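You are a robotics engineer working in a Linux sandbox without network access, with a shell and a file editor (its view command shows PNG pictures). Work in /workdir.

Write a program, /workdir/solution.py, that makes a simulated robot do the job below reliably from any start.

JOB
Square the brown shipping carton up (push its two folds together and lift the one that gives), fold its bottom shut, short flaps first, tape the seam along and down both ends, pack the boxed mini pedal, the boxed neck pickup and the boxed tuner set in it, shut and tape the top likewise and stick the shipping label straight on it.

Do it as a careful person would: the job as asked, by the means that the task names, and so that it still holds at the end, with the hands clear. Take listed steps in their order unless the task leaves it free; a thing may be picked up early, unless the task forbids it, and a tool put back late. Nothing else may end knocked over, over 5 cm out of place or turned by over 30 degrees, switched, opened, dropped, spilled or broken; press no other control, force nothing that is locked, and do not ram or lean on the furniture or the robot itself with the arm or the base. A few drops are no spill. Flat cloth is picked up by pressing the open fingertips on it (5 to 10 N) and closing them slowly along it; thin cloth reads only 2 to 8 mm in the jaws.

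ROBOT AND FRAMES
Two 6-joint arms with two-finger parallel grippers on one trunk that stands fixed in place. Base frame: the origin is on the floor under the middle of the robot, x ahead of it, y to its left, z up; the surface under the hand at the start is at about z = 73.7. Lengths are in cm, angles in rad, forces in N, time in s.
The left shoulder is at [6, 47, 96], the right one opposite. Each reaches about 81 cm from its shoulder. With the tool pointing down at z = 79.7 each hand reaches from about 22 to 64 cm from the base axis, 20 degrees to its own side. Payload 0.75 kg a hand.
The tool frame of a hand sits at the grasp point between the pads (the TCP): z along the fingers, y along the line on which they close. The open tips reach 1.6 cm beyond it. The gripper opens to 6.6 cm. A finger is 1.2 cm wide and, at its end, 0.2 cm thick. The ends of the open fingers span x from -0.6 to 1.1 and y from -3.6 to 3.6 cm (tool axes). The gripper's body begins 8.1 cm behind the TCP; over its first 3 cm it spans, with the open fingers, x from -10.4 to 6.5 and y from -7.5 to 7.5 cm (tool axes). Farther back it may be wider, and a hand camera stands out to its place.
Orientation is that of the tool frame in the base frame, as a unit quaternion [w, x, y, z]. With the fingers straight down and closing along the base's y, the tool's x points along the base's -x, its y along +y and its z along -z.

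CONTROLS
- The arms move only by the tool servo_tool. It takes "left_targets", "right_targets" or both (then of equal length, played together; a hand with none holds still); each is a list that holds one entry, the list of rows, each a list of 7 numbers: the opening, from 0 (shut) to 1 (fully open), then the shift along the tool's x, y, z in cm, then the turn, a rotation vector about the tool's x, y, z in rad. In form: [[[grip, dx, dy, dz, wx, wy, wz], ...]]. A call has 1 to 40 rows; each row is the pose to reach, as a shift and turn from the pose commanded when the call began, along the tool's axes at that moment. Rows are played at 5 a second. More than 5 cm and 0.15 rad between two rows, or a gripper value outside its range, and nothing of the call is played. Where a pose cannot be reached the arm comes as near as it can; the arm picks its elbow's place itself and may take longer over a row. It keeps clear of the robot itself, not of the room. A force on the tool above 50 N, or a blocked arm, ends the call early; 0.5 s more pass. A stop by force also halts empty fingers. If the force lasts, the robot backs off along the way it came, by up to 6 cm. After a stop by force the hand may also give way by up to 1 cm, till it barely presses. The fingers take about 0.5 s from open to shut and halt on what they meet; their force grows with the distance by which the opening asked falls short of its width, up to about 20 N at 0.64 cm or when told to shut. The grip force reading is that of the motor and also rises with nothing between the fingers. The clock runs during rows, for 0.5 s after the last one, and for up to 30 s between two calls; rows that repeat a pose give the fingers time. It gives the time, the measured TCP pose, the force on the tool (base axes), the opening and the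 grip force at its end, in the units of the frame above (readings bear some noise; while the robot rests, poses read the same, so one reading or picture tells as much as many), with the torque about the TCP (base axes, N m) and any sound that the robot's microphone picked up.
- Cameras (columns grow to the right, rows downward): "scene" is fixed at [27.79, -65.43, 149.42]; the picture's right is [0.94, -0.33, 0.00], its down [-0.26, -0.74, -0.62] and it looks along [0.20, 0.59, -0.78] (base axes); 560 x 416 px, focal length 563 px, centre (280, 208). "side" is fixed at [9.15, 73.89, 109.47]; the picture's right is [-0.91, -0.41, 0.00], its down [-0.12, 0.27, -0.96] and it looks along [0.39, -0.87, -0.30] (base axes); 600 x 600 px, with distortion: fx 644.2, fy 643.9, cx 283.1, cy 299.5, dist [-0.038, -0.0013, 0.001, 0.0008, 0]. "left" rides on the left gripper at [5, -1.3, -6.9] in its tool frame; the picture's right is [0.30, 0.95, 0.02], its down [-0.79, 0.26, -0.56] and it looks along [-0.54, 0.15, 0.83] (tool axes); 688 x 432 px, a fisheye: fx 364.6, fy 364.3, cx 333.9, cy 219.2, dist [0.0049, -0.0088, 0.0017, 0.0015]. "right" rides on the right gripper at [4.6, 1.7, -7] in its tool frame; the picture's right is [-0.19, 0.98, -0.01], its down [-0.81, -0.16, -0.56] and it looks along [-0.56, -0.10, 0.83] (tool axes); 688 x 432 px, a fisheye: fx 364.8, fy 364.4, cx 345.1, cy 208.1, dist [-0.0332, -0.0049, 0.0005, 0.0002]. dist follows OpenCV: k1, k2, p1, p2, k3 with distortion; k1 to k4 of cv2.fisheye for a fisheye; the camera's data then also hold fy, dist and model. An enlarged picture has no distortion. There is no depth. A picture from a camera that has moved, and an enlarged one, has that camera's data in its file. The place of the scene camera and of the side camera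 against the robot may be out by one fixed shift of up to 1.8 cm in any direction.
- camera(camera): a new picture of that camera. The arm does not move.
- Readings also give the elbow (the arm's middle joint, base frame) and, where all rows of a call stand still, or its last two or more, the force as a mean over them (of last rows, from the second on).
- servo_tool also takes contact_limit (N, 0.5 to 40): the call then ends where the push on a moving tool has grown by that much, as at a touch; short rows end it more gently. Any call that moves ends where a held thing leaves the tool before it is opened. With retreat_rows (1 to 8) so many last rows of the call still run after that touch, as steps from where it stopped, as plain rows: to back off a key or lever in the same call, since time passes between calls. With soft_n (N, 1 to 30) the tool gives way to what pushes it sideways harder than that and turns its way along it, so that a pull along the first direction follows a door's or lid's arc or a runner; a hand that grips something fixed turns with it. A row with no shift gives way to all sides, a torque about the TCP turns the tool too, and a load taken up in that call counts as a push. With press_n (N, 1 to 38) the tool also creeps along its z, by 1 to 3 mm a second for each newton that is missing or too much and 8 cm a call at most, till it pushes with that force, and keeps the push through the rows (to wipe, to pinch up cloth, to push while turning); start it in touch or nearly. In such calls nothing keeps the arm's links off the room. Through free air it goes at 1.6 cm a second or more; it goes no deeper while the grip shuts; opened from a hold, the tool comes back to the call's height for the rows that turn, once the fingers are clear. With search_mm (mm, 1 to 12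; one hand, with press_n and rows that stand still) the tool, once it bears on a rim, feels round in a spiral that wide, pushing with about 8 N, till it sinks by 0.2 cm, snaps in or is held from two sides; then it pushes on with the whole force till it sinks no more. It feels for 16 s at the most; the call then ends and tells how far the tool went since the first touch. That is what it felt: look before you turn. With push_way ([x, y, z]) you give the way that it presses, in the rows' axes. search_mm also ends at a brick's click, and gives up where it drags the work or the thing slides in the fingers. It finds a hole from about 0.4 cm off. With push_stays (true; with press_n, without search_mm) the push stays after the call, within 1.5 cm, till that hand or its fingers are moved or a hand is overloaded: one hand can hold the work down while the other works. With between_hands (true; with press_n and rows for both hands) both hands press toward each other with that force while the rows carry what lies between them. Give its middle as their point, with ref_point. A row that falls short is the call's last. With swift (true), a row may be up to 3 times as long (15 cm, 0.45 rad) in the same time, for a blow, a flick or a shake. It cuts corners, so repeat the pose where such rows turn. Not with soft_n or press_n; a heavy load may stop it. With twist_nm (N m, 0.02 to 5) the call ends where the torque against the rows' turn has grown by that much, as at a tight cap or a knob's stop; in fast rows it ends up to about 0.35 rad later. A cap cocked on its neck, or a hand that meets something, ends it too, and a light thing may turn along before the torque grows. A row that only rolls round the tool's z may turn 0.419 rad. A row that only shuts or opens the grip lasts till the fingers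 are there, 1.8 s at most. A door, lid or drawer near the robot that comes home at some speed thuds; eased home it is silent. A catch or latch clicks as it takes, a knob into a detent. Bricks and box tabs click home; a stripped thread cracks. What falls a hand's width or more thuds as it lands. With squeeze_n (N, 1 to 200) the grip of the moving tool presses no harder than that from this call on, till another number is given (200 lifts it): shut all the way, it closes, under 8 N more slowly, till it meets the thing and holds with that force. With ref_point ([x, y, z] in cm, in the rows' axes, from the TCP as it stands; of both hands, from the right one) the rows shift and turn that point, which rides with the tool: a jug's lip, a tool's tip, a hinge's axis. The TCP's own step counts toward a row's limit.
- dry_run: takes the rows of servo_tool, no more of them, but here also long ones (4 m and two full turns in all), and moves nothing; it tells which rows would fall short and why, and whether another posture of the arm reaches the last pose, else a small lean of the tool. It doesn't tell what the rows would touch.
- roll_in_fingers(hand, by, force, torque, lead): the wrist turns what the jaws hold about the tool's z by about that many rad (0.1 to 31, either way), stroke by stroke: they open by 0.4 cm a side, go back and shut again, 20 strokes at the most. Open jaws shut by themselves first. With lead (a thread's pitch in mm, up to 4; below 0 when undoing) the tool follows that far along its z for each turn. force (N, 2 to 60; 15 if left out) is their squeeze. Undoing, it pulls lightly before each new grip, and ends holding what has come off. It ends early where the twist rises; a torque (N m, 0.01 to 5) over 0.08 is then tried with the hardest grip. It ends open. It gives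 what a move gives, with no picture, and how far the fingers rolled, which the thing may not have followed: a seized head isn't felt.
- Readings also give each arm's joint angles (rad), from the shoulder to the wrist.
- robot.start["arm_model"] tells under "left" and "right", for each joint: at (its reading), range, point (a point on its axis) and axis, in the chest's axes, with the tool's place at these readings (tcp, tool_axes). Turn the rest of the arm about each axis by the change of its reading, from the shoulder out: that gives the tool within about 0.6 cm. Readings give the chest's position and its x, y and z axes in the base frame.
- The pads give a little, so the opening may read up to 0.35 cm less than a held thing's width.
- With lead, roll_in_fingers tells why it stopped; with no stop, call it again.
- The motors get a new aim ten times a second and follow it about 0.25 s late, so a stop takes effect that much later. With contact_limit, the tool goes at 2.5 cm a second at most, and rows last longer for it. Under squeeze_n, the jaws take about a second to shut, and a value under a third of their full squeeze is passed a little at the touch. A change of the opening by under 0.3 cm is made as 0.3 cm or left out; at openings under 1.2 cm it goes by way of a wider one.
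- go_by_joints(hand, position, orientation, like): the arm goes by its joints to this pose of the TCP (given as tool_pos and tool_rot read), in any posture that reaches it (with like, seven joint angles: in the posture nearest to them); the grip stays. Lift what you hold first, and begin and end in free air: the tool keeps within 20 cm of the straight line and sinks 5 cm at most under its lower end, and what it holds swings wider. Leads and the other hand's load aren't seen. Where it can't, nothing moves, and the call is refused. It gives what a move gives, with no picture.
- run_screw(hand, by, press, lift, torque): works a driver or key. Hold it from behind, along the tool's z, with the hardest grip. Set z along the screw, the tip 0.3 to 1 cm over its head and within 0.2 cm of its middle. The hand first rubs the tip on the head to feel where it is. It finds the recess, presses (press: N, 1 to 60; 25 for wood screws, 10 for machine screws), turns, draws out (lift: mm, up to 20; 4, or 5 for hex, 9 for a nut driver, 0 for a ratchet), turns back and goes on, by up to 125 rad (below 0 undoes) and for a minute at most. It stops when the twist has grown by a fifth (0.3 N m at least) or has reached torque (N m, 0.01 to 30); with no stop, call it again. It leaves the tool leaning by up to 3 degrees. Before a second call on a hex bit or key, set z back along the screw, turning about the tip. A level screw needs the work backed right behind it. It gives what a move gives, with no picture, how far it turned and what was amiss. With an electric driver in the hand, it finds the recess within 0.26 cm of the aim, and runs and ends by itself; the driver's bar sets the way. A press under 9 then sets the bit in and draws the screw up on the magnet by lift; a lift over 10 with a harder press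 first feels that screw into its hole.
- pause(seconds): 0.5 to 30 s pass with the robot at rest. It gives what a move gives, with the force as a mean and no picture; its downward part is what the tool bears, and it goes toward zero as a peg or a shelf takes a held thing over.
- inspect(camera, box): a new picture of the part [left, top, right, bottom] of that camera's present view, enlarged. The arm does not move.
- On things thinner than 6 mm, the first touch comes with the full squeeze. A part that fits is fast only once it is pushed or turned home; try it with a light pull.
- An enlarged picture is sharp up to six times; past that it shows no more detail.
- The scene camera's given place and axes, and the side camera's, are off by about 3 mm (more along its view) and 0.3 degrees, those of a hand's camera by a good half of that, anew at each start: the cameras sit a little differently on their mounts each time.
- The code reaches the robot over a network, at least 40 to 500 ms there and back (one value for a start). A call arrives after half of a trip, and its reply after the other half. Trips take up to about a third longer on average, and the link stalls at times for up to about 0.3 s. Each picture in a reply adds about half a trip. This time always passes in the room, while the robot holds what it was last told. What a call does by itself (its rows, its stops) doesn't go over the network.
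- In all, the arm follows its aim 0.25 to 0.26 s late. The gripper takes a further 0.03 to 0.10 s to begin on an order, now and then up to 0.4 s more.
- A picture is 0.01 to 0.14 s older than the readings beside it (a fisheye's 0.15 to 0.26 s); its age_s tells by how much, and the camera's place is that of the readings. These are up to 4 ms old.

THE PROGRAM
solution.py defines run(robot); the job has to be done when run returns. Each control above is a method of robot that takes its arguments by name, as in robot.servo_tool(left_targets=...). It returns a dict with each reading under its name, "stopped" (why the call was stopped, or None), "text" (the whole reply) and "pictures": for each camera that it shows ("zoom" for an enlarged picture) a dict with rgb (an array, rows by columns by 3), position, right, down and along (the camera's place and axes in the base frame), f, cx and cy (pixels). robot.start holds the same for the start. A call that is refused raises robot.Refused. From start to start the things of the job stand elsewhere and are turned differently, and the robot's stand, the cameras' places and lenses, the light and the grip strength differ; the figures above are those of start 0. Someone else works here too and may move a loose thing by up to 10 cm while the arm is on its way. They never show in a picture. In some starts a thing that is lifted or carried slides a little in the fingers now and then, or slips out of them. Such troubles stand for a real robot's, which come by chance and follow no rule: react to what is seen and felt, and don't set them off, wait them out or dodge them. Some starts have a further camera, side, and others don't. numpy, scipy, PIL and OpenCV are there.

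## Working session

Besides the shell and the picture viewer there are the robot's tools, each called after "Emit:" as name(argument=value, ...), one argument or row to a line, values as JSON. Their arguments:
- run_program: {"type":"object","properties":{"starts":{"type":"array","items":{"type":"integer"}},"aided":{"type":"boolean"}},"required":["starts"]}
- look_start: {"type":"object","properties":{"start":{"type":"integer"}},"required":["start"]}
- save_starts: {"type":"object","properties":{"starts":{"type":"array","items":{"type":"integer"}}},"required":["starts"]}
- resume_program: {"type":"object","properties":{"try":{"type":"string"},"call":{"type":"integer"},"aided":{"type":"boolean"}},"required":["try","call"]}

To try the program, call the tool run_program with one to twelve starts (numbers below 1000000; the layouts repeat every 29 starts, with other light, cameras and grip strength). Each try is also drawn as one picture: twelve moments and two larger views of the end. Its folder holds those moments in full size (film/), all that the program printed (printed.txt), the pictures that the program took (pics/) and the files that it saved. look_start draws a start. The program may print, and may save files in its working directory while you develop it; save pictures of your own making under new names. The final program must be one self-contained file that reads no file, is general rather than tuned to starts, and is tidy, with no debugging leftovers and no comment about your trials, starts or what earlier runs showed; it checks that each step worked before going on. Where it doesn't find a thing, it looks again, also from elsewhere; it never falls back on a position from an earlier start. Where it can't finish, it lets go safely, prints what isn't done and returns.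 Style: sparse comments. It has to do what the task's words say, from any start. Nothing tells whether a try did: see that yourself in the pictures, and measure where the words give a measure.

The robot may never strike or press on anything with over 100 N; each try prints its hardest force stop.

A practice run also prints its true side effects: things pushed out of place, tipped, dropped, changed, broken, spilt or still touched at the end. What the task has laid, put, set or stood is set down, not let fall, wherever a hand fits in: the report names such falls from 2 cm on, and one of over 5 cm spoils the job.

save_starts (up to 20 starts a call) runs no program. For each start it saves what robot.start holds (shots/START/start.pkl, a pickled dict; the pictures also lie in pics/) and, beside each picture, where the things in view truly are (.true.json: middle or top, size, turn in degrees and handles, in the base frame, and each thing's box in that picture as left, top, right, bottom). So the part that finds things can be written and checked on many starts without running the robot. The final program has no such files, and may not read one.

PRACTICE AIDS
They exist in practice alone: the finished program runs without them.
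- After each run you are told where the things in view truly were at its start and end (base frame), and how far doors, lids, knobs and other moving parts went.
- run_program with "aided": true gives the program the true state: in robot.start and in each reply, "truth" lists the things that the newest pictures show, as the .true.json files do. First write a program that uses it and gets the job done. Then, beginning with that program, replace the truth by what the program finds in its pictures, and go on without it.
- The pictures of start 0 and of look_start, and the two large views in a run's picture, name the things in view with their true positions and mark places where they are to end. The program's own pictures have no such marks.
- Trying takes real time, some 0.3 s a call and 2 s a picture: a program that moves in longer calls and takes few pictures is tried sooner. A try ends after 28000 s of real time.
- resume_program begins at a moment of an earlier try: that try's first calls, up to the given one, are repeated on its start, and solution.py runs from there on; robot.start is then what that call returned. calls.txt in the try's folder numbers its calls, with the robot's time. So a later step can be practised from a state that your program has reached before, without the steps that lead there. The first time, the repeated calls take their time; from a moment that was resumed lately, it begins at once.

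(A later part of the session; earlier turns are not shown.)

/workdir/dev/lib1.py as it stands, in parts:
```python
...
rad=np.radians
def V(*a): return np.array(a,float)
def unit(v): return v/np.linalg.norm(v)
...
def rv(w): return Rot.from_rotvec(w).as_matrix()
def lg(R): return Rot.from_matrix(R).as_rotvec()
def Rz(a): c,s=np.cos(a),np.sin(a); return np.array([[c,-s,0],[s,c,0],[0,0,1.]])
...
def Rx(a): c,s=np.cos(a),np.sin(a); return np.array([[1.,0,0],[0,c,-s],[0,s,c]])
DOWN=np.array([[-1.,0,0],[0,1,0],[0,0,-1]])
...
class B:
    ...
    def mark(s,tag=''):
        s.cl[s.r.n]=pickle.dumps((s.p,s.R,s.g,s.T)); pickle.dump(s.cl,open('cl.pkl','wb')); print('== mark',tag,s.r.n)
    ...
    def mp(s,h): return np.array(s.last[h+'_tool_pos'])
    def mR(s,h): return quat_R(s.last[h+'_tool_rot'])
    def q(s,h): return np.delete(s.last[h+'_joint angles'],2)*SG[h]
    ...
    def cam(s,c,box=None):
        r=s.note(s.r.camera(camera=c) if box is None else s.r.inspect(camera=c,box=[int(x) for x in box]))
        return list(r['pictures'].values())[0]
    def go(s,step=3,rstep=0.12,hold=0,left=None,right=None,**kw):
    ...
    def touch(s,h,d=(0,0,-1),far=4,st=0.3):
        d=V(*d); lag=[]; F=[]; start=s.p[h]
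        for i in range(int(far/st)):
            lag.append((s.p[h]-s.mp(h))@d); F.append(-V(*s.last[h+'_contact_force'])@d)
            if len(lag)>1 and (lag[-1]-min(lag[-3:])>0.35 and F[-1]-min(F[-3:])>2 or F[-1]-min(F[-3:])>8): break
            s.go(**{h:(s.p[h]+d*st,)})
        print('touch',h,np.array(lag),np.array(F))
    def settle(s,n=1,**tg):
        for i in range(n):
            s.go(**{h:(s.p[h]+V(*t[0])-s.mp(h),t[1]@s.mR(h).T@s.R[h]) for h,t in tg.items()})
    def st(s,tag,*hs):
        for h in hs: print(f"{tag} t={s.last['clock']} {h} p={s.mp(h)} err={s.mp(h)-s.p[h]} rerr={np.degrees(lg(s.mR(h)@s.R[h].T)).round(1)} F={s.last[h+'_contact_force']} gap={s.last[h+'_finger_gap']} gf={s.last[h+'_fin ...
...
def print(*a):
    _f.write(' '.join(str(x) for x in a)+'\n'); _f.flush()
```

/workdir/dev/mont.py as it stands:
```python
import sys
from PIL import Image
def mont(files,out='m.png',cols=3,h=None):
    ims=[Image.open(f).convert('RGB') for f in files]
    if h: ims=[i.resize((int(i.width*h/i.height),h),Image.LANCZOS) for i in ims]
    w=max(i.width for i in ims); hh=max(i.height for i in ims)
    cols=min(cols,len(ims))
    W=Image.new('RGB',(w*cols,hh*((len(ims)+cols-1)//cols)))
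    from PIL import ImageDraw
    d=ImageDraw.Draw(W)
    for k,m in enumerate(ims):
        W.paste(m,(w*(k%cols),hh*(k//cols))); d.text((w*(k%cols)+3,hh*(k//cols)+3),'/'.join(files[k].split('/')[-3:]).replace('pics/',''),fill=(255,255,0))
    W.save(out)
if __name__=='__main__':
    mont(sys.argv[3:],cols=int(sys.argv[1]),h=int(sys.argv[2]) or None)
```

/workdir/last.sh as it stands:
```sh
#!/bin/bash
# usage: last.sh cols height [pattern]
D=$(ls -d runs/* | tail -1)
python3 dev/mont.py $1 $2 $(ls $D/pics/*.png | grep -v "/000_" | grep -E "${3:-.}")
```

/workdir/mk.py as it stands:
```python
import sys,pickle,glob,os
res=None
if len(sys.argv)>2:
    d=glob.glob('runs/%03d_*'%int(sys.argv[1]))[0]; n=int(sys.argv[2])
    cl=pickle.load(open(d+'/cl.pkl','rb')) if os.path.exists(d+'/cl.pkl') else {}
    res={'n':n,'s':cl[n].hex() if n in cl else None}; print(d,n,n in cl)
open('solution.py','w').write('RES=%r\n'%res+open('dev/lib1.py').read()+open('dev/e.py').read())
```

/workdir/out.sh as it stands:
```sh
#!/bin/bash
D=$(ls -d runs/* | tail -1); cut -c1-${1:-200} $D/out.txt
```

View /workdir/m.png

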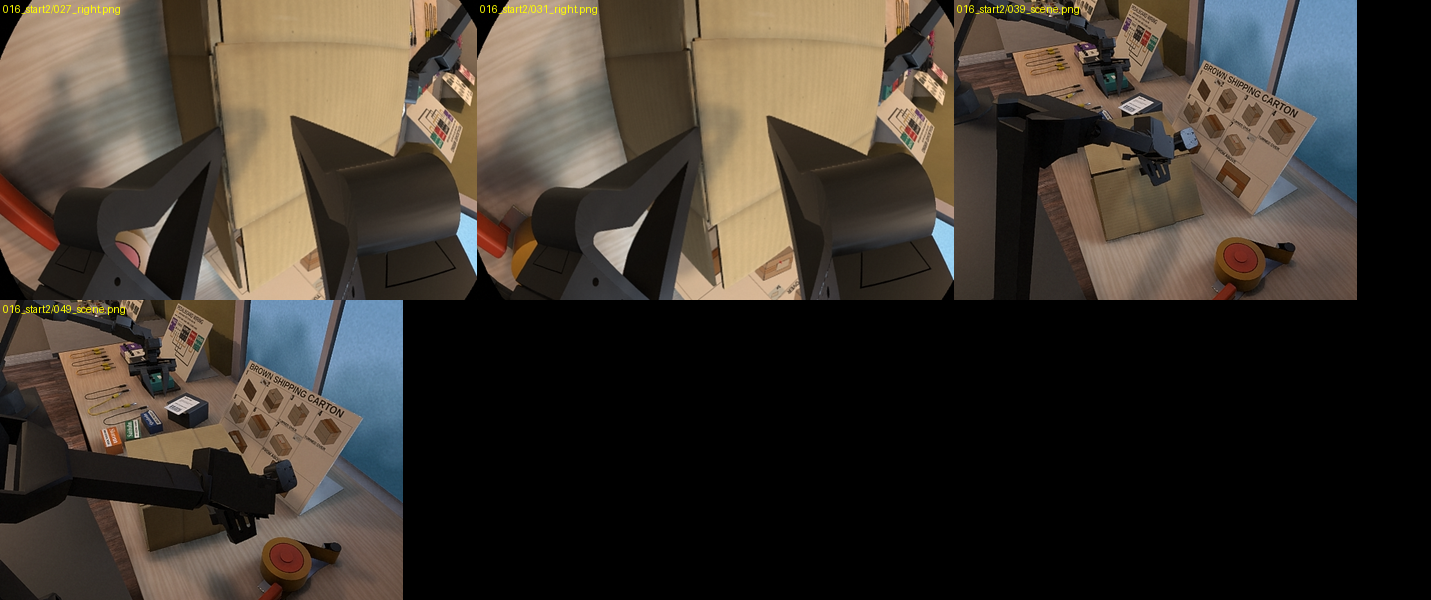

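```bash
cd /workdir; python3 dev/mont.py 2 420 runs/003_start2/pics/008_zoom.png runs/003_start2/pics/012_zoom.png runs/003_start2/pics/014_right.png runs/003_start2/pics/003_zoom.png; cat runs/010_start2/out.txt | cut -c1-220; tail -22 runs/010_start2/solution.py
```

```text
touch left [0.56 0.36 0.35 0.33 0.47 0.76] [3.8 2.7 3.3 3.3 7.3 9.4]
touch right [0.33 0.42 0.39 0.34 0.35 0.62] [ 4.3  4.1  4.5  4.4  4.8 18.2]
VARIANT 0.15 0.1 0 0.2 0.45762915478650257 0.3178933855432575
0 t=16.7 left p=[44.66  1.8  75.74] err=[-0.17  0.06 -0.01] rerr=[ 0.1 -0.1  0.2] F=[-14.6, 14.5, 2.8] gap=3.3 gf=0.0
0 t=16.7 right p=[ 36.92 -40.05  75.65] err=[-0.51  0.15 -0.5 ] rerr=[ 0.9  0.8 -0.4] F=[-4.3, -1.4, -3.7] gap=3.3 gf=0.0
 carton [42.7, -10.5, 73.9] -101.0 0 bbf=0 btf=0 bw=178 fbf=0 ftf=0 lbf=0 ltf=0 lw=2 rbf=-0 rtf=-0 rw=2
1 t=17.9 left p=[45.17  1.7  75.66] err=[ 0.46  0.65 -0.09] rerr=[ 0.3 -0.1  0.7] F=[-14.1, 18.4, 4.1] gap=3.3 gf=0.1
1 t=17.9 right p=[ 37.07 -39.44  75.81] err=[-0.54 -0.22 -0.34] rerr=[ 0.8  0.9 -1.2] F=[-5.6, -4.5, -2.9] gap=3.3 gf=0.1
 carton [42.7, -10.0, 74.0] -101.0 0 bbf=0 btf=0 bw=178 fbf=0 ftf=0 lbf=0 ltf=0 lw=2 rbf=-0 rtf=-0 rw=2
2 t=19.3 left p=[46.05  1.93 75.66] err=[ 1.46  1.57 -0.09] rerr=[ 0.9 -0.1  1.6] F=[-14.7, 21.5, 4.2] gap=3.3 gf=0.1
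2 t=19.3 right p=[ 37.55 -39.04  76.06] err=[-0.23 -0.8  -0.09] rerr=[ 0.7  0.6 -2.6] F=[-9.0, -9.5, 2.0] gap=3.3 gf=0.0
 carton [42.9, -9.6, 74.0] -100.0 0 bbf=0 btf=0 bw=178 fbf=0 ftf=0 lbf=0 ltf=0 lw=2 rbf=-0 rtf=-0 rw=2
3 t=20.4 left p=[46.56  1.97 75.66] err=[ 2.1   2.3  -0.09] rerr=[ 1.3 -0.2  1.5] F=[-15.3, 26.1, 5.8] gap=3.32 gf=1.1
3 t=20.4 right p=[ 37.77 -38.83  76.1 ] err=[-0.18 -1.58 -0.05] rerr=[ 0.5  0.6 -3.8] F=[-10.1, -12.7, 4.2] gap=3.3 gf=0.1
 carton [43.3, -9.5, 74.0] -100.0 0 bbf=0 btf=0 bw=178 fbf=0 ftf=0 lbf=0 ltf=0 lw=2 rbf=-0 rtf=-0 rw=2
4 t=21.6 left p=[47.34  2.06 75.66] err=[ 3.    3.08 -0.09] rerr=[ 1.6 -0.4  1.6] F=[-16.1, 28.4, 7.4] gap=3.34 gf=1.4
4 t=21.6 right p=[ 38.1  -38.55  76.01] err=[-0.03 -2.28 -0.14] rerr=[ 0.3  1.  -5. ] F=[-10.7, -17.5, 3.9] gap=3.3 gf=0.1
 carton [43.9, -9.4, 74.0] -101.0 0 bbf=0 btf=0 bw=178 fbf=0 ftf=0 lbf=0 ltf=0 lw=2 rbf=-0 rtf=-0 rw=2
touch left [0.48 0.37 0.14 0.19 0.47 0.76] [ 4.4  4.2  3.8  5.  11.1 12.6]
touch right [0.09 0.12 0.14 0.16 0.36] [ 4.6  4.1  5.   4.2 13.3]
VARIANT 0.15 0.1 0 0.8 0.45762915478650257 0.3578933855432638
0 t=36.0 left p=[46.64  3.21 75.86] err=[ 0.07 -0.04  0.11] rerr=[0.1 0.3 0.1] F=[-15.8, 15.6, 3.1] gap=3.3 gf=0.1
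0 t=36.0 right p=[ 37.11 -38.26  76.18] err=[-0.6   0.15 -0.61] rerr=[ 0.6  1.4 -0.4] F=[-0.9, -1.0, -8.3] gap=3.3 gf=0.1
 carton [43.9, -9.2, 73.9] -102.0 0 bbf=0 btf=0 bw=178 fbf=0 ftf=0 lbf=0 ltf=0 lw=2 rbf=-0 rtf=-0 rw=2
1 t=37.2 left p=[46.83  2.92 75.89] err=[0.41 0.35 0.14] rerr=[-0.   0.3  0.8] F=[-15.3, 18.0, 3.9] gap=3.3 gf=0.0
1 t=37.2 right p=[ 37.4  -37.66  76.38] err=[-0.52 -0.23 -0.41] rerr=[ 0.5  1.2 -1. ] F=[-6.8, -4.5, -1.7] gap=3.3 gf=0.0
 carton [44.1, -8.7, 73.9] -102.0 0 bbf=0 btf=0 bw=178 fbf=0 ftf=0 lbf=0 ltf=0 lw=2 rbf=-0 rtf=-0 rw=2
2 t=38.6 left p=[47.44  3.09 75.89] err=[1.16 1.21 0.14] rerr=[0.4 0.2 1.2] F=[-16.6, 21.2, 4.5] gap=3.28 gf=0.0
2 t=38.6 right p=[ 38.05 -37.39  76.71] err=[-0.08 -0.94 -0.08] rerr=[ 0.5  0.7 -2.1] F=[-8.8, -9.3, 3.2] gap=3.3 gf=0.1
 carton [44.7, -8.5, 74.0] -102.0 0 bbf=0 btf=0 bw=178 fbf=0 ftf=0 lbf=0 ltf=0 lw=2 rbf=-0 rtf=-0 rw=2
3 t=39.8 left p=[47.93  3.27 75.89] err=[1.8  2.07 0.14] rerr=[ 1.  -0.   1.3] F=[-15.8, 23.5, 6.3] gap=3.28 gf=0.1
3 t=39.8 right p=[ 38.18 -37.03  76.59] err=[-0.16 -1.56 -0.2 ] rerr=[ 0.2  1.  -3.2] F=[-10.4, -13.1, 3.2] gap=3.3 gf=0.1
 carton [45.1, -8.3, 74.0] -102.0 0 bbf=0 btf=0 bw=178 fbf=0 ftf=0 lbf=0 ltf=0 lw=2.1 rbf=-0 rtf=-0 rw=2.1
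4 t=41.2 left p=[48.68  3.32 75.88] err=[2.69 2.81 0.13] rerr=[ 1.3 -0.1  1.3] F=[-6.3, 16.3, 7.4] gap=3.3 gf=0.0
4 t=41.2 right p=[ 38.54 -36.79  76.59] err=[-0.  -2.3 -0.2] rerr=[-0.   1.3 -4.4] F=[-11.7, -16.4, 2.4] gap=3.3 gf=0.0
 carton [45.7, -8.1, 74.0] -103.0 0 bbf=0 btf=0 bw=177.9 fbf=0 ftf=0 lbf=0 ltf=0 lw=2.1 rbf=-0 rtf=-0 rw=2.1
touch left [0.52 0.21 0.32 0.25 0.46 0.75] [3.9 3.4 3.7 3.9 7.8 9.9]
touch right [0.42 0.47 0.37 0.45 0.72] [ 4.7  4.7  4.4  9.  21.9]
VARIANT 0.15 0.3 0 0.1 0.44762915478649745 0.7187737413958359
0 t=55.5 left p=[48.61  4.27 75.7 ] err=[ 0.01 -0.08 -0.04] rerr=[0.1 0.3 0.3] F=[-17.0, 15.1, 2.8] gap=3.3 gf=0.0
0 t=55.5 right p=[ 37.74 -36.95  75.89] err=[-0.49  0.3  -0.38] rerr=[ 0.6  0.8 -0.3] F=[-4.9, -1.3, -3.1] gap=3.3 gf=0.1
 carton [45.7, -7.6, 73.9] -105.0 0 bbf=0 btf=0 bw=178 fbf=0 ftf=0 lbf=0 ltf=0 lw=2 rbf=-0 rtf=-0 rw=2
1 t=56.7 left p=[49.14  4.34 75.67] err=[ 0.7   0.67 -0.07] rerr=[0.4 0.2 1.1] F=[-17.6, 17.4, 3.7] gap=3.3 gf=0.2
1 t=56.7 right p=[ 38.15 -36.5   76.08] err=[-0.32 -0.22 -0.19] rerr=[ 0.6  0.8 -1.2] F=[-6.9, -4.6, 0.3] gap=3.3 gf=0.0
 carton [45.9, -7.2, 74.0] -104.0 0 bbf=0 btf=0 bw=178 fbf=0 ftf=0 lbf=0 ltf=0 lw=2 rbf=-0 rtf=-0 rw=2
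2 t=58.2 left p=[49.75  4.68 75.7 ] err=[ 1.48  1.69 -0.04] rerr=[0.9 0.1 1.9] F=[-17.4, 21.6, 3.7] gap=3.3 gf=0.1
2 t=58.2 right p=[ 38.59 -36.02  76.24] err=[-0.13 -0.71 -0.03] rerr=[ 0.6  0.7 -2.3] F=[-10.0, -8.1, 3.1] gap=3.3 gf=0.0
 carton [46.0, -6.7, 74.0] -103.0 0 bbf=0 btf=0 bw=178 fbf=0 ftf=0 lbf=0 ltf=0 lw=2 rbf=-0 rtf=-0 rw=2
3 t=59.4 left p=[50.81  4.83 77.1 ] err=[2.71 2.52 1.36] rerr=[ 0.4 -1.2  1.8] F=[-31.0, 35.7, 9.1] gap=3.3 gf=0.1
3 t=59.4 right p=[ 38.72 -35.57  76.12] err=[-0.24 -1.23 -0.15] rerr=[ 0.5  1.  -3.1] F=[-10.1, -11.4, 4.6] gap=3.3 gf=0.1
 carton [46.7, -6.4, 74.9] -105.0 2 bbf=0 btf=0 bw=178 fbf=0 ftf=0 lbf=0 ltf=0 lw=2 rbf=-0 rtf=-0 rw=2
  STOP stopped in row 1 (left hand): the force on the tool passed its limit at 50 N (the readings are from 
4 t=60.0 left p=[50.89  4.83 77.31] err=[0. 0. 0.] rerr=[0. 0. 0.] F=[-12.8, 11.4, 0.1] gap=3.3 gf=0.0
4 t=60.0 right p=[ 38.73 -35.61  76.1 ] err=[0. 0. 0.] rerr=[0. 0. 0.] F=[-2.9, -0.4, 0.0] gap=3.3 gf=0.1
 carton [46.8, -6.4, 74.8] -105.0 3 bbf=0 btf=0 bw=178 fbf=0 ftf=-0 lbf=0 ltf=0 lw=2 rbf=0.3 rtf=0.2 rw=2
touch left [1.08 0.85 0.55 0.66 0.56 0.76 1.04] [ 3.7  3.4  3.3  3.8  4.1  8.1 11.6]
touch right [0.17 0.26 0.41 0.69] [ 5.2  5.3 12.  22.5]
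VARIANT 0.15 0.5 0 0.1 0.43762915478649234 0.9935232241379452
0 t=74.1 left p=[49.36  6.34 76.15] err=[0.07 0.04 0.42] rerr=[-0.3 -0.3  0.1] F=[-15.9, 13.0, 2.7] gap=3.3 gf=0.0
0 t=74.1 right p=[ 39.15 -35.8   75.98] err=[-0.44 -0.08 -0.33] rerr=[-0.   0.7 -0.3] F=[-3.4, -0.4, -4.8] gap=3.3 gf=0.0
 carton [46.5, -5.7, 73.9] -103.0 0 bbf=0 btf=0 bw=178 fbf=0 ftf=-0 lbf=0 ltf=0 lw=2 rbf=0.3 rtf=0.2 rw=2
1 t=75.3 left p=[49.68  6.22 76.25] err=[0.55 0.6  0.52] rerr=[-0.1 -0.4  0.7] F=[-15.9, 16.3, 4.0] gap=3.3 gf=0.0
1 t=75.3 right p=[ 39.43 -35.33  76.07] err=[-0.38 -0.59 -0.24] rerr=[-0.2  0.8 -1.1] F=[-4.3, -4.1, -1.2] gap=3.3 gf=0.1
 carton [46.6, -5.3, 73.9] -104.0 0 bbf=0 btf=0 bw=178 fbf=0 ftf=0 lbf=0 ltf=0 lw=2 rbf=0.3 rtf=0.2 rw=2
2 t=76.7 left p=[49.93  5.85 76.37] err=[0.96 0.91 0.64] rerr=[-0.1 -0.5  1.2] F=[-16.4, 17.0, 4.7] gap=3.3 gf=0.0
2 t=76.7 right p=[ 39.88 -34.52  76.3 ] err=[-0.16 -0.75 -0.01] rerr=[-0.1  0.6 -1.3] F=[-7.2, -5.8, 2.7] gap=3.3 gf=0.0
 carton [46.9, -4.4, 73.9] -104.0 0 bbf=0 btf=0 bw=178 fbf=0 ftf=0 lbf=0 ltf=0 lw=2 rbf=0.3 rtf=0.2 rw=2
3 t=77.9 left p=[50.31  5.59 76.39] err=[1.5  1.33 0.66] rerr=[ 0.  -0.8  1.8] F=[-15.6, 17.2, 4.9] gap=3.3 gf=0.1
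3 t=77.9 right p=[ 40.18 -33.88  76.33] err=[-0.08 -1.09  0.02] rerr=[-0.3  0.3 -1.7] F=[-9.2, -7.7, 4.0] gap=3.3 gf=0.1
 carton [47.3, -3.8, 73.9] -104.0 0 bbf=0 btf=0 bw=178 fbf=0 ftf=0 lbf=0 ltf=0 lw=2 rbf=0.3 rtf=0.2 rw=2
4 t=79.1 left p=[50.51  5.21 76.44] err=[1.85 1.63 0.71] rerr=[ 0.  -0.8  2.5] F=[-15.9, 18.1, 6.7] gap=3.3 gf=0.0
4 t=79.1 right p=[ 40.41 -32.98  76.36] err=[-0.08 -1.16  0.05] rerr=[-0.3  0.4 -1.9] F=[-10.1, -8.3, 4.3] gap=3.3 gf=0.0
 carton [47.7, -3.0, 73.9] -105.0 0 bbf=0 btf=0 bw=178 fbf=0 ftf=0 lbf=0 ltf=0 lw=2 rbf=0.3 rtf=0.2 rw=2
    b.go(left=([35,15,98],DOWN),right=([35,-30,100],DOWN))
    for c in('scene','right','left'): b.cam(c)
    b.cam('scene',[270,350,350,410])
    ins=b.T['inside']; z0=ins['top'][2]-8.9
    zl=zr=None
    for tl,tr,hl,hr in [(.15,.1,0,0.2),(.15,.1,0,0.8),(.15,.3,0,0.1),(.15,.5,0,0.1)]:
        c=b.T['brown shipping carton']; a=rad(c['yaw']+90); A=Rz(a); C=V(*c['centre'][:2],z0)
        W=lambda *p: C+A@V(*p)
        RL=A@frame([0,-np.sin(tl),-np.cos(tl)],x=[0,1,0]); RR=A@frame([0,np.sin(tr),-np.cos(tr)],x=[0,-1,0])
        tip=V(-0.6,0,1.6)
        L=lambda *p:(W(*p)-RL@tip,RL,0.5); Rr=lambda *p:(W(*p)-RR@tip,RR,0.5)
        b.go(left=L(0,13,4),right=Rr(0,-30.5,4))
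        b.go(left=L(0,13,1.2),right=Rr(0,-30.5,1.2),step=1.5)
        b.touch('left'); zl=(b.mp('left')+RL@tip)[2]-z0
        b.touch('right'); zr=(b.mp('right')+RR@tip)[2]-z0
        print('VARIANT',tl,tr,hl,hr,zl,zr); zl+=0.1+hl; zr+=0.4+hr
        for d in (0,1,2,3,4):
            b.go(left=L(0,12-d*.7,zl),right=Rr(0,-29+d,zr),step=.4); b.st(d,'left','right'); b.carton()
            if d==1: b.cam('right',[150,0,550,300]); b.cam('left',[150,0,550,300])
            if b.T['left wall']['now']>4: return
        b.go(left=L(0,13,zl),right=Rr(0,-31,zr),step=.8)
        b.go(left=L(0,13,4),right=Rr(0,-31,4),step=.8)
```

View /workdir/m.png

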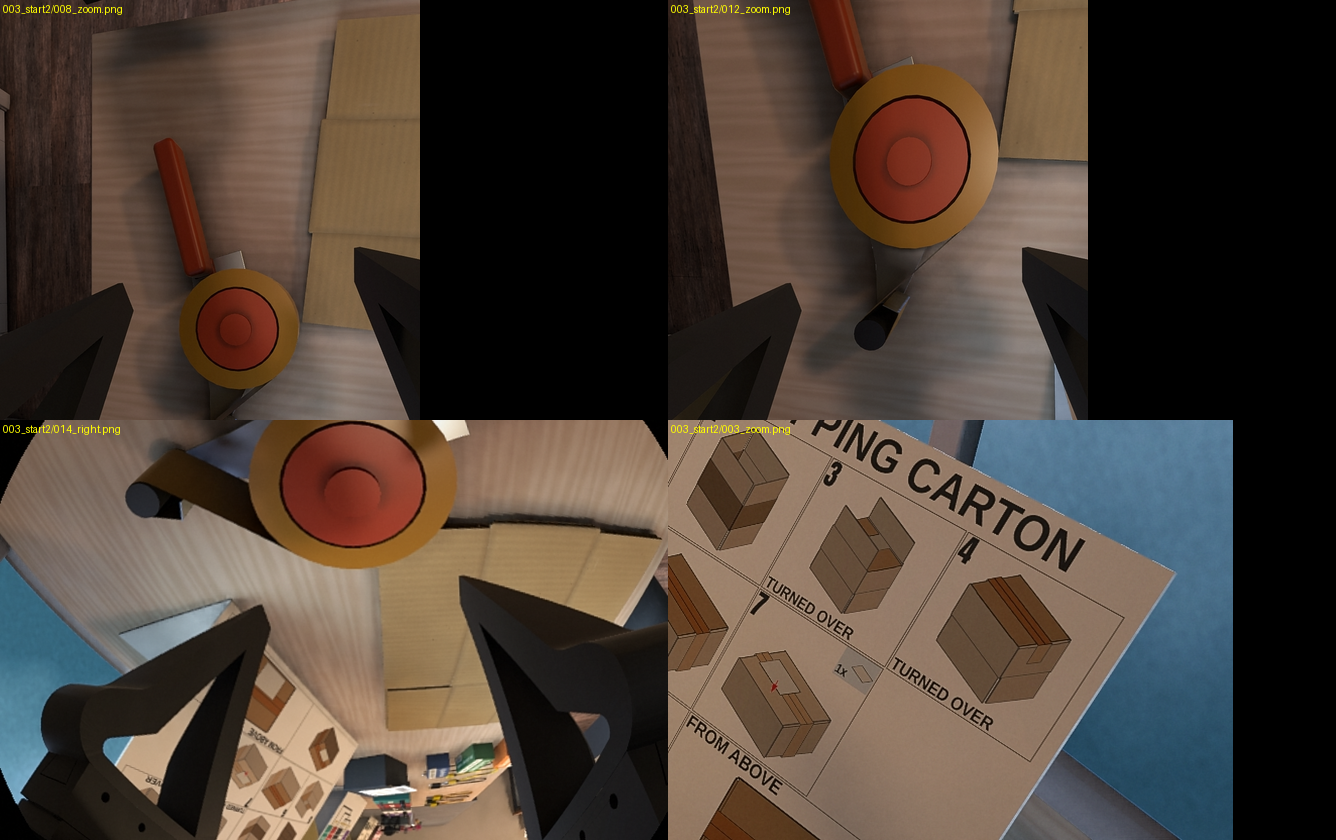

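```bash
cd /workdir; cat > dev/e.py <<'E'
def gun(b,tag=''):
    g=b.T['red tape gun']; print(tag,'gun',{k:v for k,v in g.items() if k not in('name','size','box','boxes')},'intool',b.mR('right').T@(V(*g['centre'])-b.mp('right')),'M',b.last['right_moment'])
def run(robot):
    b=B(robot)
    b.go(right=([42,-45,100],DOWN)); b.cam('right')
    g=b.T['red tape gun']; z0=g['foot_top_z'][0]; G=Rz(rad(g['yaw'])); gc=V(*g['centre'][:2],z0); gun(b)
    b.go(right=[(gc+G@V(-4.5,-1.75,10),G@DOWN,.7),(gc+G@V(-4.5,-1.75,3),G@DOWN,.7)],left=[([42,-3,85],Rx(-.3)@DOWN,.5),([42,-3,77.5],)],step=2.5)
    b.settle(right=(gc+G@V(-4.5,-1.75,2.4),G@DOWN)); b.st('at','right')
    b.go(right=(None,None,0),hold=3); b.st('grip','right'); gun(b); b.mark()
    b.go(right=(b.p['right']+V(0,0,8),),step=1); b.st('up','right'); gun(b)
    H=np.array([[0,0,-1.],[1,0,0],[0,-1,0]]).T
    b.go(right=([48,-28,z0+26],H@DOWN),step=2,rstep=.1); b.cam('right'); b.cam('scene'); b.cam('side'); b.st('hang','right'); gun(b); print(b.q('right')); b.mark()
E
python3 mk.py
```

```text
(no output)
```

Emit:
run_program(
  starts=[2],
  aided=true,
)

```text
start 2: the program ran to its end; ended at 18 s after 10 calls; force stops 0; side effects: ship gun is still touched; picture: runs/017_start2/film.png
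truly, at the start (base frame, cm): brown shipping carton middle [42.6, -10.9, 73.9], turned -100.0 degrees; boxed mini pedal middle [33.5, 19.7, 75.9], turned -99.0 degrees; brown shipping carton inside top [38.2, -10.1, 82.6], turned -100.0 degrees; boxed neck pickup middle [50.5, 23.7, 75.6], turned 85.0 degrees; boxed tuner set middle [41.8, 20.6, 75.7], turned 70.0 degrees; shipping label middle [61.8, 20.1, 81.3], turned -74.0 degrees; brown shipping carton left bottom flap middle [34.3, -5.8, 74.6], turned to 0.0 degrees (shut 90.0, open 0.0); brown shipping carton front bottom flap middle [33.3, -9.2, 73.9], turned to 0.0 degrees (shut 90.0, open 0.0); brown shipping carton left wall middle [43.2, -7.4, 74.6], turned to 2.0 degrees (shut 90.0, open 0.0); brown shipping carton back bottom flap middle [30.3, -25.9, 74.9], turned to 0.0 degrees (shut 90.0, open 0.0); brown shipping carton right bottom flap middle [30.0, -29.4, 74.2], turned to -0.0 degrees (shut 90.0, open 0.0); brown shipping carton back wall middle [39.5, -27.6, 74.9], turned to 178.0 degrees (shut 90.0, open 0.0); brown shipping carton left top flap middle [52.0, -9.1, 74.6], turned to 0.0 degrees (shut 90.0, open 0.0); brown shipping carton front top flap middle [51.8, -12.6, 73.9], turned to 0.0 degrees (shut 90.0, open 0.0); power lead middle [42.6, 35.1, 74.0]; brown shipping carton right wall middle [38.9, -31.1, 74.2], turned to 2.0 degrees (shut 90.0, open 0.0)
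truly, at the end (base frame, cm): brown shipping carton middle [45.6, -9.8, 73.9], turned -132.0 degrees; boxed mini pedal middle [33.5, 19.7, 75.9], turned -99.0 degrees; brown shipping carton inside top [42.3, -6.8, 82.6], turned -132.0 degrees; boxed neck pickup middle [50.5, 23.7, 75.6], turned 85.0 degrees; boxed tuner set middle [41.8, 20.6, 75.7], turned 70.0 degrees; shipping label middle [61.8, 20.1, 81.3], turned -74.0 degrees; brown shipping carton left bottom flap middle [41.3, -1.2, 74.6], turned to 0.0 degrees (shut 90.0, open 0.0); brown shipping carton front bottom flap middle [38.6, -3.5, 73.9], turned to 0.0 degrees (shut 90.0, open 0.0); red tape gun middle [48.1, -25.8, 92.8], turned 108.0 degrees; brown shipping carton left wall middle [47.9, -7.2, 74.6], turned to 2.0 degrees (shut 90.0, open 0.0); brown shipping carton left top flap middle [54.6, -13.2, 74.6], turned to 0.0 degrees (shut 90.0, open 0.0); brown shipping carton front top flap middle [52.5, -16.1, 73.9], turned to 0.0 degrees (shut 90.0, open 0.0); brown shipping carton back bottom flap middle [27.2, -16.1, 74.9], turned to 0.0 degrees (shut 90.0, open 0.0); brown shipping carton back wall middle [34.2, -22.4, 74.9], turned to 178.0 degrees (shut 90.0, open 0.0); brown shipping carton back top flap middle [41.1, -28.7, 74.9], turned to 0.5 degrees (shut 90.0, open 0.0); brown shipping carton right bottom flap middle [25.1, -19.0, 74.2], turned to -0.0 degrees (shut 90.0, open 0.0)
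truly, parts that move: brown shipping carton left bottom flap turns from 90 (shut) to 0 (open) degrees: 0 at the start, 0 to 0 on the way, 0 at the end; brown shipping carton front bottom flap turns from 90 (shut) to 0 (open) degrees: 0 at the start, 0 to 0 on the way, 0 at the end; brown shipping carton left wall turns from 90 (shut) to 0 (open) degrees: 2 at the start, 2 to 2 on the way, 2 at the end; brown shipping carton back bottom flap turns from 90 (shut) to 0 (open) degrees: 0 at the start, 0 to 0 on the way, 0 at the end; brown shipping carton right bottom flap turns from 90 (shut) to 0 (open) degrees: -0 at the start, -0 to -0 on the way, -0 at the end; brown shipping carton back wall turns from 90 (shut) to 0 (open) degrees: 178 at the start, 178 to 178 on the way, 178 at the end; brown shipping carton left top flap turns from 90 (shut) to 0 (open) degrees: 0 at the start, 0 to 0 on the way, 0 at the end; brown shipping carton front top flap turns from 90 (shut) to 0 (open) degrees: 0 at the start, 0 to 0 on the way, 0 at the end
```

```bash
cd /workdir; ./out.sh 260 ; ./last.sh 2 400
```

```text
 gun {'centre': [47.4, -48.8, 76.7], 'yaw': 10.0, 'tilt': 0, 'foot_top_z': [73.8, 79.6], 'handles': [[38.5, -52.2, 76.7]]} intool [-6.06 -4.15 22.92] M [-0.12, 0.26, -0.02]
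at t=8.3 right p=[ 43.18 -51.22  76.22] err=[0.04 0.49 0.13] rerr=[ 1.2 -0.5 -0.4] F=[1.0, -0.5, 3.7] gap=4.6 gf=0.0
grip t=9.8 right p=[ 43.15 -51.25  76.2 ] err=[0.01 0.46 0.11] rerr=[ 1.1 -0.4 -0.4] F=[-5.3, -0.5, 4.1] gap=2.33 gf=33.0
 gun {'centre': [47.3, -48.7, 76.7], 'yaw': 10.0, 'tilt': 0, 'foot_top_z': [73.8, 79.6], 'handles': [[38.4, -51.9, 76.7]]} intool [-4.52  1.81 -0.51] M [-0.23, -0.5, -0.07]
== mark  5
up t=12.0 right p=[ 42.16 -51.28  82.54] err=[-0.98  0.43 -1.55] rerr=[ 1.2  2.5 -0.1] F=[0.3, 0.0, -12.8] gap=2.22 gf=32.8
 gun {'centre': [46.1, -48.4, 81.2], 'yaw': 14.0, 'tilt': 20, 'foot_top_z': [72.8, 89.7], 'handles': [[38.0, -52.2, 84.4]]} intool [-4.45  2.13  1.14] M [-0.12, 0.02, -0.05]
hang t=17.2 right p=[ 47.8  -27.9   98.41] err=[-0.2   0.1  -1.39] rerr=[0.1 2.1 0.8] F=[12.9, -0.9, -11.0] gap=2.22 gf=32.7
 gun {'centre': [48.1, -25.8, 92.8], 'yaw': 108.0, 'tilt': 99, 'foot_top_z': [77.1, 108.5], 'handles': [[46.9, -27.6, 102.0]]} intool [-5.6   0.53  2.08] M [-0.03, 0.06, 0.27]
[-0.02  0.53  1.8   1.55  1.6   0.85]
== mark  10
```

View /workdir/m.png

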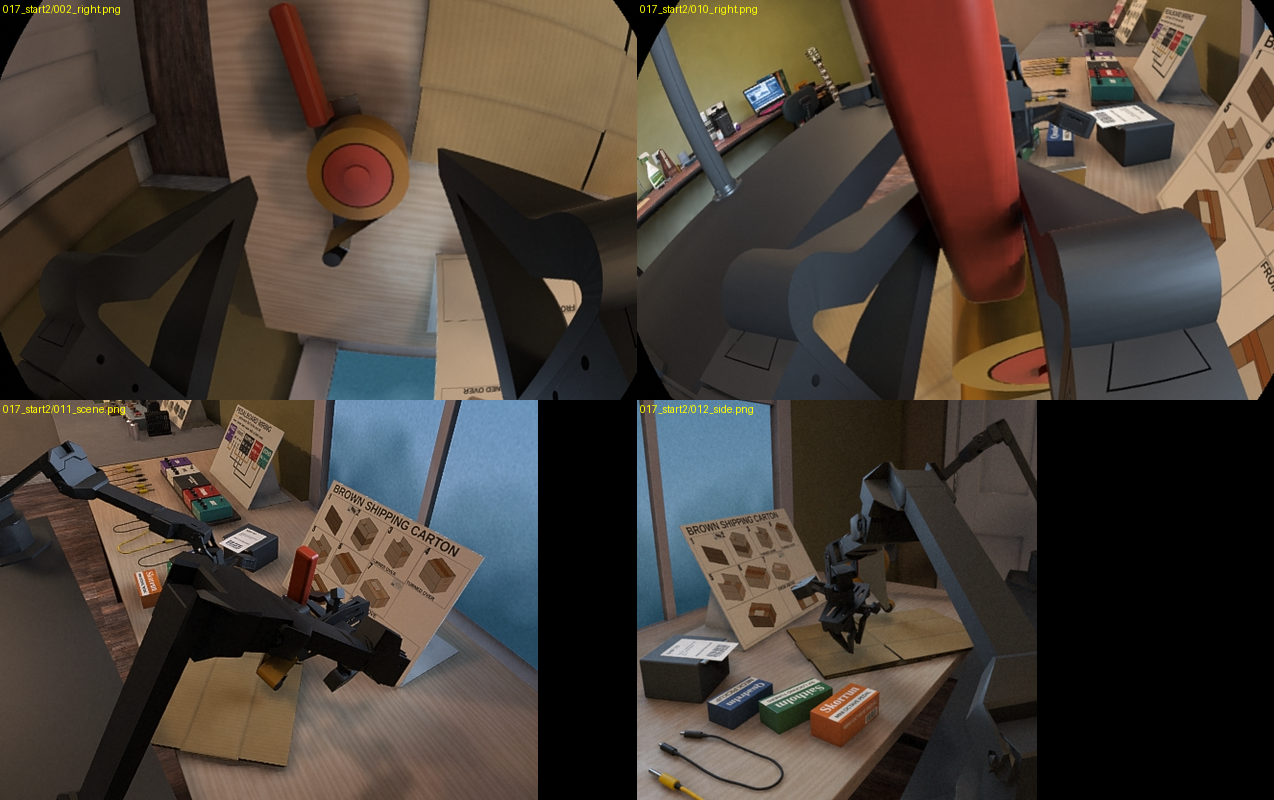

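```bash
cd /workdir; cat >> dev/lib1.py <<'E'
def gunpose(b):
    g=b.T['red tape gun']; c=V(*g['centre']); hd=V(*g['handles'][0])-c; best=[]
    u=unit(V(-9.35,-1.8,0)); w=unit(hd); R0=rv(unit(np.cross(u,w)+1e-9)*np.arccos(np.clip(u@w,-1,1)))
    ref=getattr(b,'Gref',DOWN.T); ref=b.mR('right')@ref
    for a in np.arange(0,6.283,.005):
        R=rv(w*a)@R0; e=(np.degrees(np.arccos(R[2,2]))-g['tilt'])**2+((np.degrees(np.arctan2(R[1,0],R[0,0]))-g['yaw']+180)%360-180)**2*(1-R[2,0]**2)+.002*np.degrees(np.linalg.norm(lg(R.T@ref)))**2
        best.append((e,a))
    return c,rv(w*min(best)[1])@R0
def gun(b,tag=''):
    c,G=gunpose(b); R=b.mR('right')
    print(tag,'roller',c+G@V(14.1,-5,0),'gx',G[:,0],'grip at',G.T@(b.mp('right')-c),'slip',np.degrees(lg(R.T@G@getattr(b,'Gref',DOWN.T).T)).round(),'F',b.last['right_contact_force'],'gap',b.last['right_finger_gap'])
    return c,G
def zoom(b,c,P,r):
    p=b.pic0[c]; d=V(*P)-p['position']; z=d@p['along']; u=p['cx']+p['f']*(d@p['right'])/z; v=p['cy']+p['f']*(d@p['down'])/z; k=p['f']*r/z; H,W=p['rgb'].shape[:2]
    return b.cam(c,[max(0,u-k),max(0,v-k*.75),min(W,u+k),min(H,v+k*.75)])
E
cat > dev/e.py <<'E'
def run(robot):
    b=B(robot); z0=73.7; b.pic0={c:b.cam(c) for c in('scene','side')}; gun(b)
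    b.go(right=([43,-26,z0+27],Rx(-.35)@b.R['right']),left=([46,-6,77],Rx(-.5)@DOWN,.5),step=2); c,G=gun(b)
    b.touch('left'); b.go(left=(b.p['left']-V(0,0,.4),))
    dz=(c+G@V(14.1,-5,0))[2]-1.25-75
    b.go(right=(b.p['right']-V(0,0,dz-.5),),step=1); gun(b)
    for i in range(4):
        b.go(right=(b.p['right']-V(0,0,.4),),step=1); gun(b,'down')
    zoom(b,'scene',[40,-25,78],12); b.mark()
    for i in range(6):
        b.go(right=(b.p['right']-V(2,0,0),),step=.5); gun(b,'drag')
        if i in(2,5): zoom(b,'scene',[40,-25,78],12); zoom(b,'side',[40,-25,78],12)
    b.mark(); print([k for k in b.T])
E
python3 mk.py 17 10
```

```text
runs/017_start2 10 True
```

Emit:
resume_program(
  try="017_start2",
  call=10,
  aided=true,
)

```text
start 2: the program ran to its end; ended at 36 s after 22 calls; force stops 0; side effects: ship box left bottom is still touched; ship gun is still touched; picture: runs/018_start2/film.png
truly, at the start (base frame, cm): brown shipping carton middle [42.6, -10.9, 73.9], turned -100.0 degrees; boxed mini pedal middle [33.5, 19.7, 75.9], turned -99.0 degrees; brown shipping carton inside top [38.2, -10.1, 82.6], turned -100.0 degrees; boxed neck pickup middle [50.5, 23.7, 75.6], turned 85.0 degrees; boxed tuner set middle [41.8, 20.6, 75.7], turned 70.0 degrees; shipping label middle [61.8, 20.1, 81.3], turned -74.0 degrees; brown shipping carton left bottom flap middle [34.3, -5.8, 74.6], turned to 0.0 degrees (shut 90.0, open 0.0); brown shipping carton front bottom flap middle [33.3, -9.2, 73.9], turned to 0.0 degrees (shut 90.0, open 0.0); brown shipping carton left wall middle [43.2, -7.4, 74.6], turned to 2.0 degrees (shut 90.0, open 0.0); brown shipping carton back bottom flap middle [30.3, -25.9, 74.9], turned to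 0.0 degrees (shut 90.0, open 0.0); brown shipping carton right bottom flap middle [30.0, -29.4, 74.2], turned to -0.0 degrees (shut 90.0, open 0.0); brown shipping carton back wall middle [39.5, -27.6, 74.9], turned to 178.0 degrees (shut 90.0, open 0.0); brown shipping carton left top flap middle [52.0, -9.1, 74.6], turned to 0.0 degrees (shut 90.0, open 0.0); brown shipping carton front top flap middle [51.8, -12.6, 73.9], turned to 0.0 degrees (shut 90.0, open 0.0); power lead middle [42.6, 35.1, 74.0]; brown shipping carton right wall middle [38.9, -31.1, 74.2], turned to 2.0 degrees (shut 90.0, open 0.0)
truly, at the end (base frame, cm): brown shipping carton middle [48.0, -13.0, 73.9], turned -137.0 degrees; boxed mini pedal middle [33.5, 19.7, 75.9], turned -99.0 degrees; brown shipping carton inside top [44.9, -9.7, 82.6], turned -137.0 degrees; boxed neck pickup middle [50.5, 23.7, 75.6], turned 85.0 degrees; boxed tuner set middle [41.8, 20.6, 75.7], turned 70.0 degrees; shipping label middle [61.8, 20.1, 81.3], turned -74.0 degrees; brown shipping carton left bottom flap middle [44.4, -4.0, 74.6], turned to 0.3 degrees (shut 90.0, open 0.0); brown shipping carton front bottom flap middle [41.6, -6.1, 73.9], turned to -0.0 degrees (shut 90.0, open 0.0); brown shipping carton left wall middle [50.5, -10.6, 74.6], turned to 2.0 degrees (shut 90.0, open 0.0); red tape gun middle [31.5, -26.6, 90.0], turned -91.0 degrees; brown shipping carton left top flap middle [56.7, -17.2, 74.6], turned to -0.0 degrees (shut 90.0, open 0.0); brown shipping carton front top flap middle [54.4, -19.9, 73.9], turned to 0.0 degrees (shut 90.0, open 0.0); brown shipping carton back wall middle [35.6, -24.6, 74.9], turned to 178.0 degrees (shut 90.0, open 0.0); brown shipping carton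 right wall middle [33.0, -27.0, 74.2], turned to 2.0 degrees (shut 90.0, open 0.0); brown shipping carton back bottom flap middle [29.2, -17.7, 74.9], turned to 0.0 degrees (shut 90.0, open 0.0); brown shipping carton right bottom flap middle [26.9, -20.4, 74.2], turned to -0.0 degrees (shut 90.0, open 0.0)
truly, parts that move: brown shipping carton left bottom flap turns from 90 (shut) to 0 (open) degrees: 0 at the start, 0 to 0.3 on the way, 0.3 at the end; brown shipping carton front bottom flap turns from 90 (shut) to 0 (open) degrees: 0 at the start, 0 to 0 on the way, -0 at the end; brown shipping carton left wall turns from 90 (shut) to 0 (open) degrees: 2 at the start, 2 to 2 on the way, 2 at the end; brown shipping carton back bottom flap turns from 90 (shut) to 0 (open) degrees: 0 at the start, 0 to 0 on the way, 0 at the end; brown shipping carton right bottom flap turns from 90 (shut) to 0 (open) degrees: -0 at the start, -0 to -0 on the way, -0 at the end; brown shipping carton back wall turns from 90 (shut) to 0 (open) degrees: 178 at the start, 178 to 178 on the way, 178 at the end; brown shipping carton left top flap turns from 90 (shut) to 0 (open) degrees: 0 at the start, 0 to 0 on the way, -0 at the end; brown shipping carton front top flap turns from 90 (shut) to 0 (open) degrees: 0 at the start, 0 to 0 on the way, 0 at the end
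```

```bash
cd /workdir; ./out.sh 260 ; ./last.sh 3 340 zoom
```

```text
 roller [ 42.41 -24.8   79.  ] gx [-0.06  0.15 -0.99] grip at [-5.83 -0.88  1.07] slip [12.  9.  0.] F [12.8, -0.8, -11.0] gap 2.22
 roller [ 38.67 -29.78  80.66] gx [-0.02 -0.2  -0.98] grip at [-5.6  -0.88  0.96] slip [11.  8. -1.] F [14.3, 0.4, -7.2] gap 2.22
touch left [0.42 0.7  1.  ] [ 7.2  8.1 10.1]
 roller [ 38.71 -29.62  77.73] gx [ 0.   -0.19 -0.98] grip at [-5.46 -0.79  0.94] slip [10.  9. -1.] F [1.4, -0.8, 0.3] gap 2.22
down roller [ 38.72 -29.79  77.37] gx [ 0.01 -0.19 -0.98] grip at [-5.4  -0.85  1.  ] slip [13.  9. -2.] F [2.6, -0.8, 0.2] gap 2.22
down roller [ 38.52 -29.55  76.91] gx [ 0.   -0.19 -0.98] grip at [-5.36 -0.77  0.97] slip [ 9.  9. -1.] F [1.1, 1.1, 0.6] gap 2.22
down roller [ 38.71 -29.75  76.66] gx [ 0.01 -0.19 -0.98] grip at [-5.37 -0.79  1.02] slip [12.  8. -2.] F [-0.5, 0.4, 2.6] gap 2.22
down roller [ 38.9  -29.68  76.64] gx [ 0.01 -0.19 -0.98] grip at [-5.35 -0.82  0.97] slip [12.  8. -2.] F [1.3, -0.1, 5.7] gap 2.22
== mark  22
drag roller [ 36.33 -30.58  76.61] gx [-0.02 -0.26 -0.97] grip at [-5.16 -0.56  0.91] slip [ 5.  4. -1.] F [10.5, 0.0, 0.2] gap 2.2
drag roller [ 34.36 -30.91  76.7 ] gx [-0.02 -0.28 -0.96] grip at [-5.09 -0.52  0.87] slip [ 6.  3. -1.] F [10.6, -0.9, -0.8] gap 2.2
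drag roller [ 32.27 -30.88  76.72] gx [-0.02 -0.28 -0.96] grip at [-5.04 -0.53  0.84] slip [ 7.  3. -1.] F [11.0, -1.1, -3.9] gap 2.2
drag roller [ 30.37 -31.39  76.83] gx [-0.02 -0.28 -0.96] grip at [-5.04 -0.54  0.85] slip [11.  3. -1.] F [9.6, -0.5, -3.5] gap 2.2
drag roller [ 28.28 -31.25  76.77] gx [-0.02 -0.28 -0.96] grip at [-5.02 -0.51  0.8 ] slip [ 8.  3. -1.] F [9.4, 0.0, -5.6] gap 2.2
drag roller [ 26.4  -31.14  76.69] gx [-0.01 -0.28 -0.96] grip at [-5.   -0.48  0.74] slip [ 7.  3. -1.] F [10.2, -0.3, -5.8] gap 2.2
== mark  32
['brown shipping carton', 'boxed mini pedal', 'inside', 'boxed neck pickup', 'boxed tuner set', 'shipping label', 'left bottom flap', 'front bottom flap', 'left wall', 'back bottom flap', 'right bottom flap', 'back wall', 'left top flap', 'front top flap', 'po
```

View /workdir/m.png

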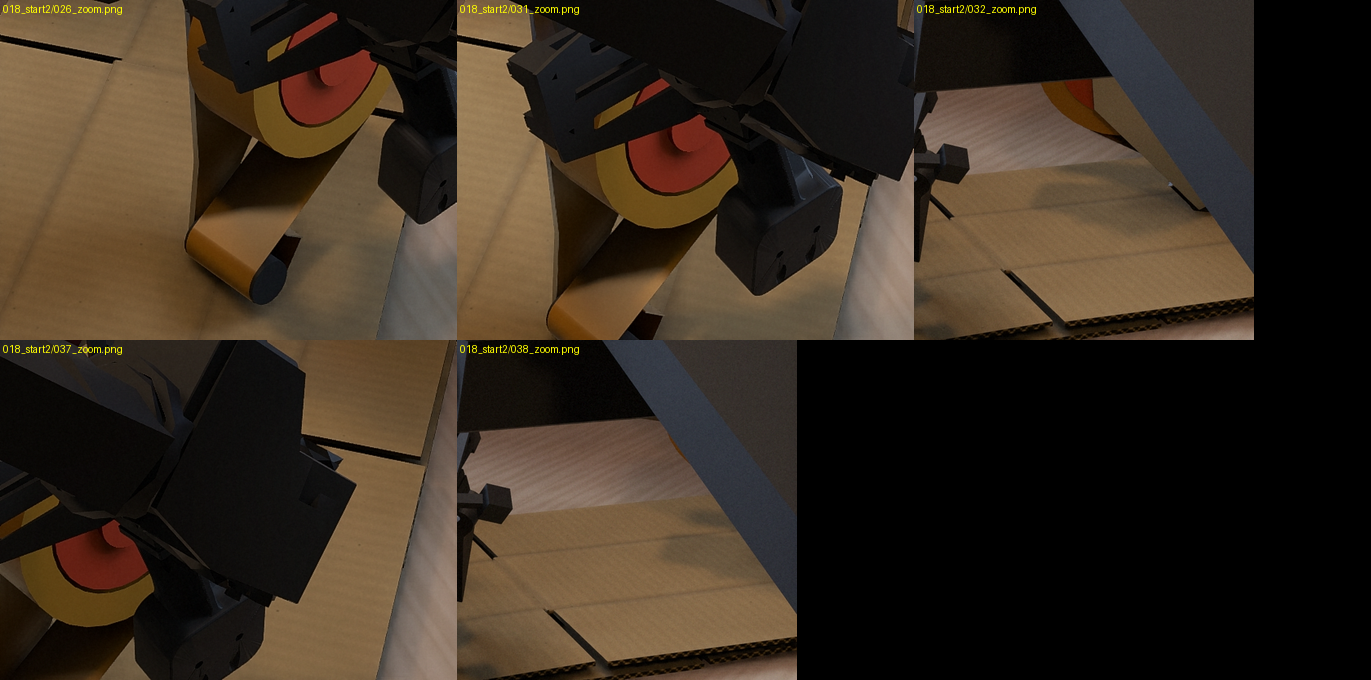

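```bash
cd /workdir; cat > dev/e.py <<'E'
def run(robot):
    b=B(robot); z0=73.7; b.pic0={c:b.cam(c) for c in('scene','side')}; gun(b)
    b.go(right=(b.p['right']+V(0,0,3),),step=1); c,G=gun(b)
    b.go(right=(b.p['right']+V(5,0,0),Rx(.2)@b.R['right']),step=1); c,G=gun(b)
    b.go(right=(None,Rx(-G[1,0])@b.R['right']),step=1); c,G=gun(b)
    dz=(c+G@V(14.1,-5,0))[2]-1.25-75
    b.go(right=(b.p['right']-V(0,0,dz),),step=1); gun(b)
    for i in range(3):
        b.go(right=(b.p['right']-V(0,0,.5),),step=1); gun(b,'down')
    zoom(b,'scene',[42,-25,76],12); b.mark()
    for i in range(6):
        b.go(right=(b.p['right']-V(2,0,0),),step=.5); gun(b,'drag')
        if i in(1,3,5): zoom(b,'scene',[38,-25,76],12)
    zoom(b,'side',[38,-25,78],12)
    b.mark(); print([k for k in b.T][15:])
E
python3 mk.py 18 22
```

```text
runs/018_start2 22 True
```

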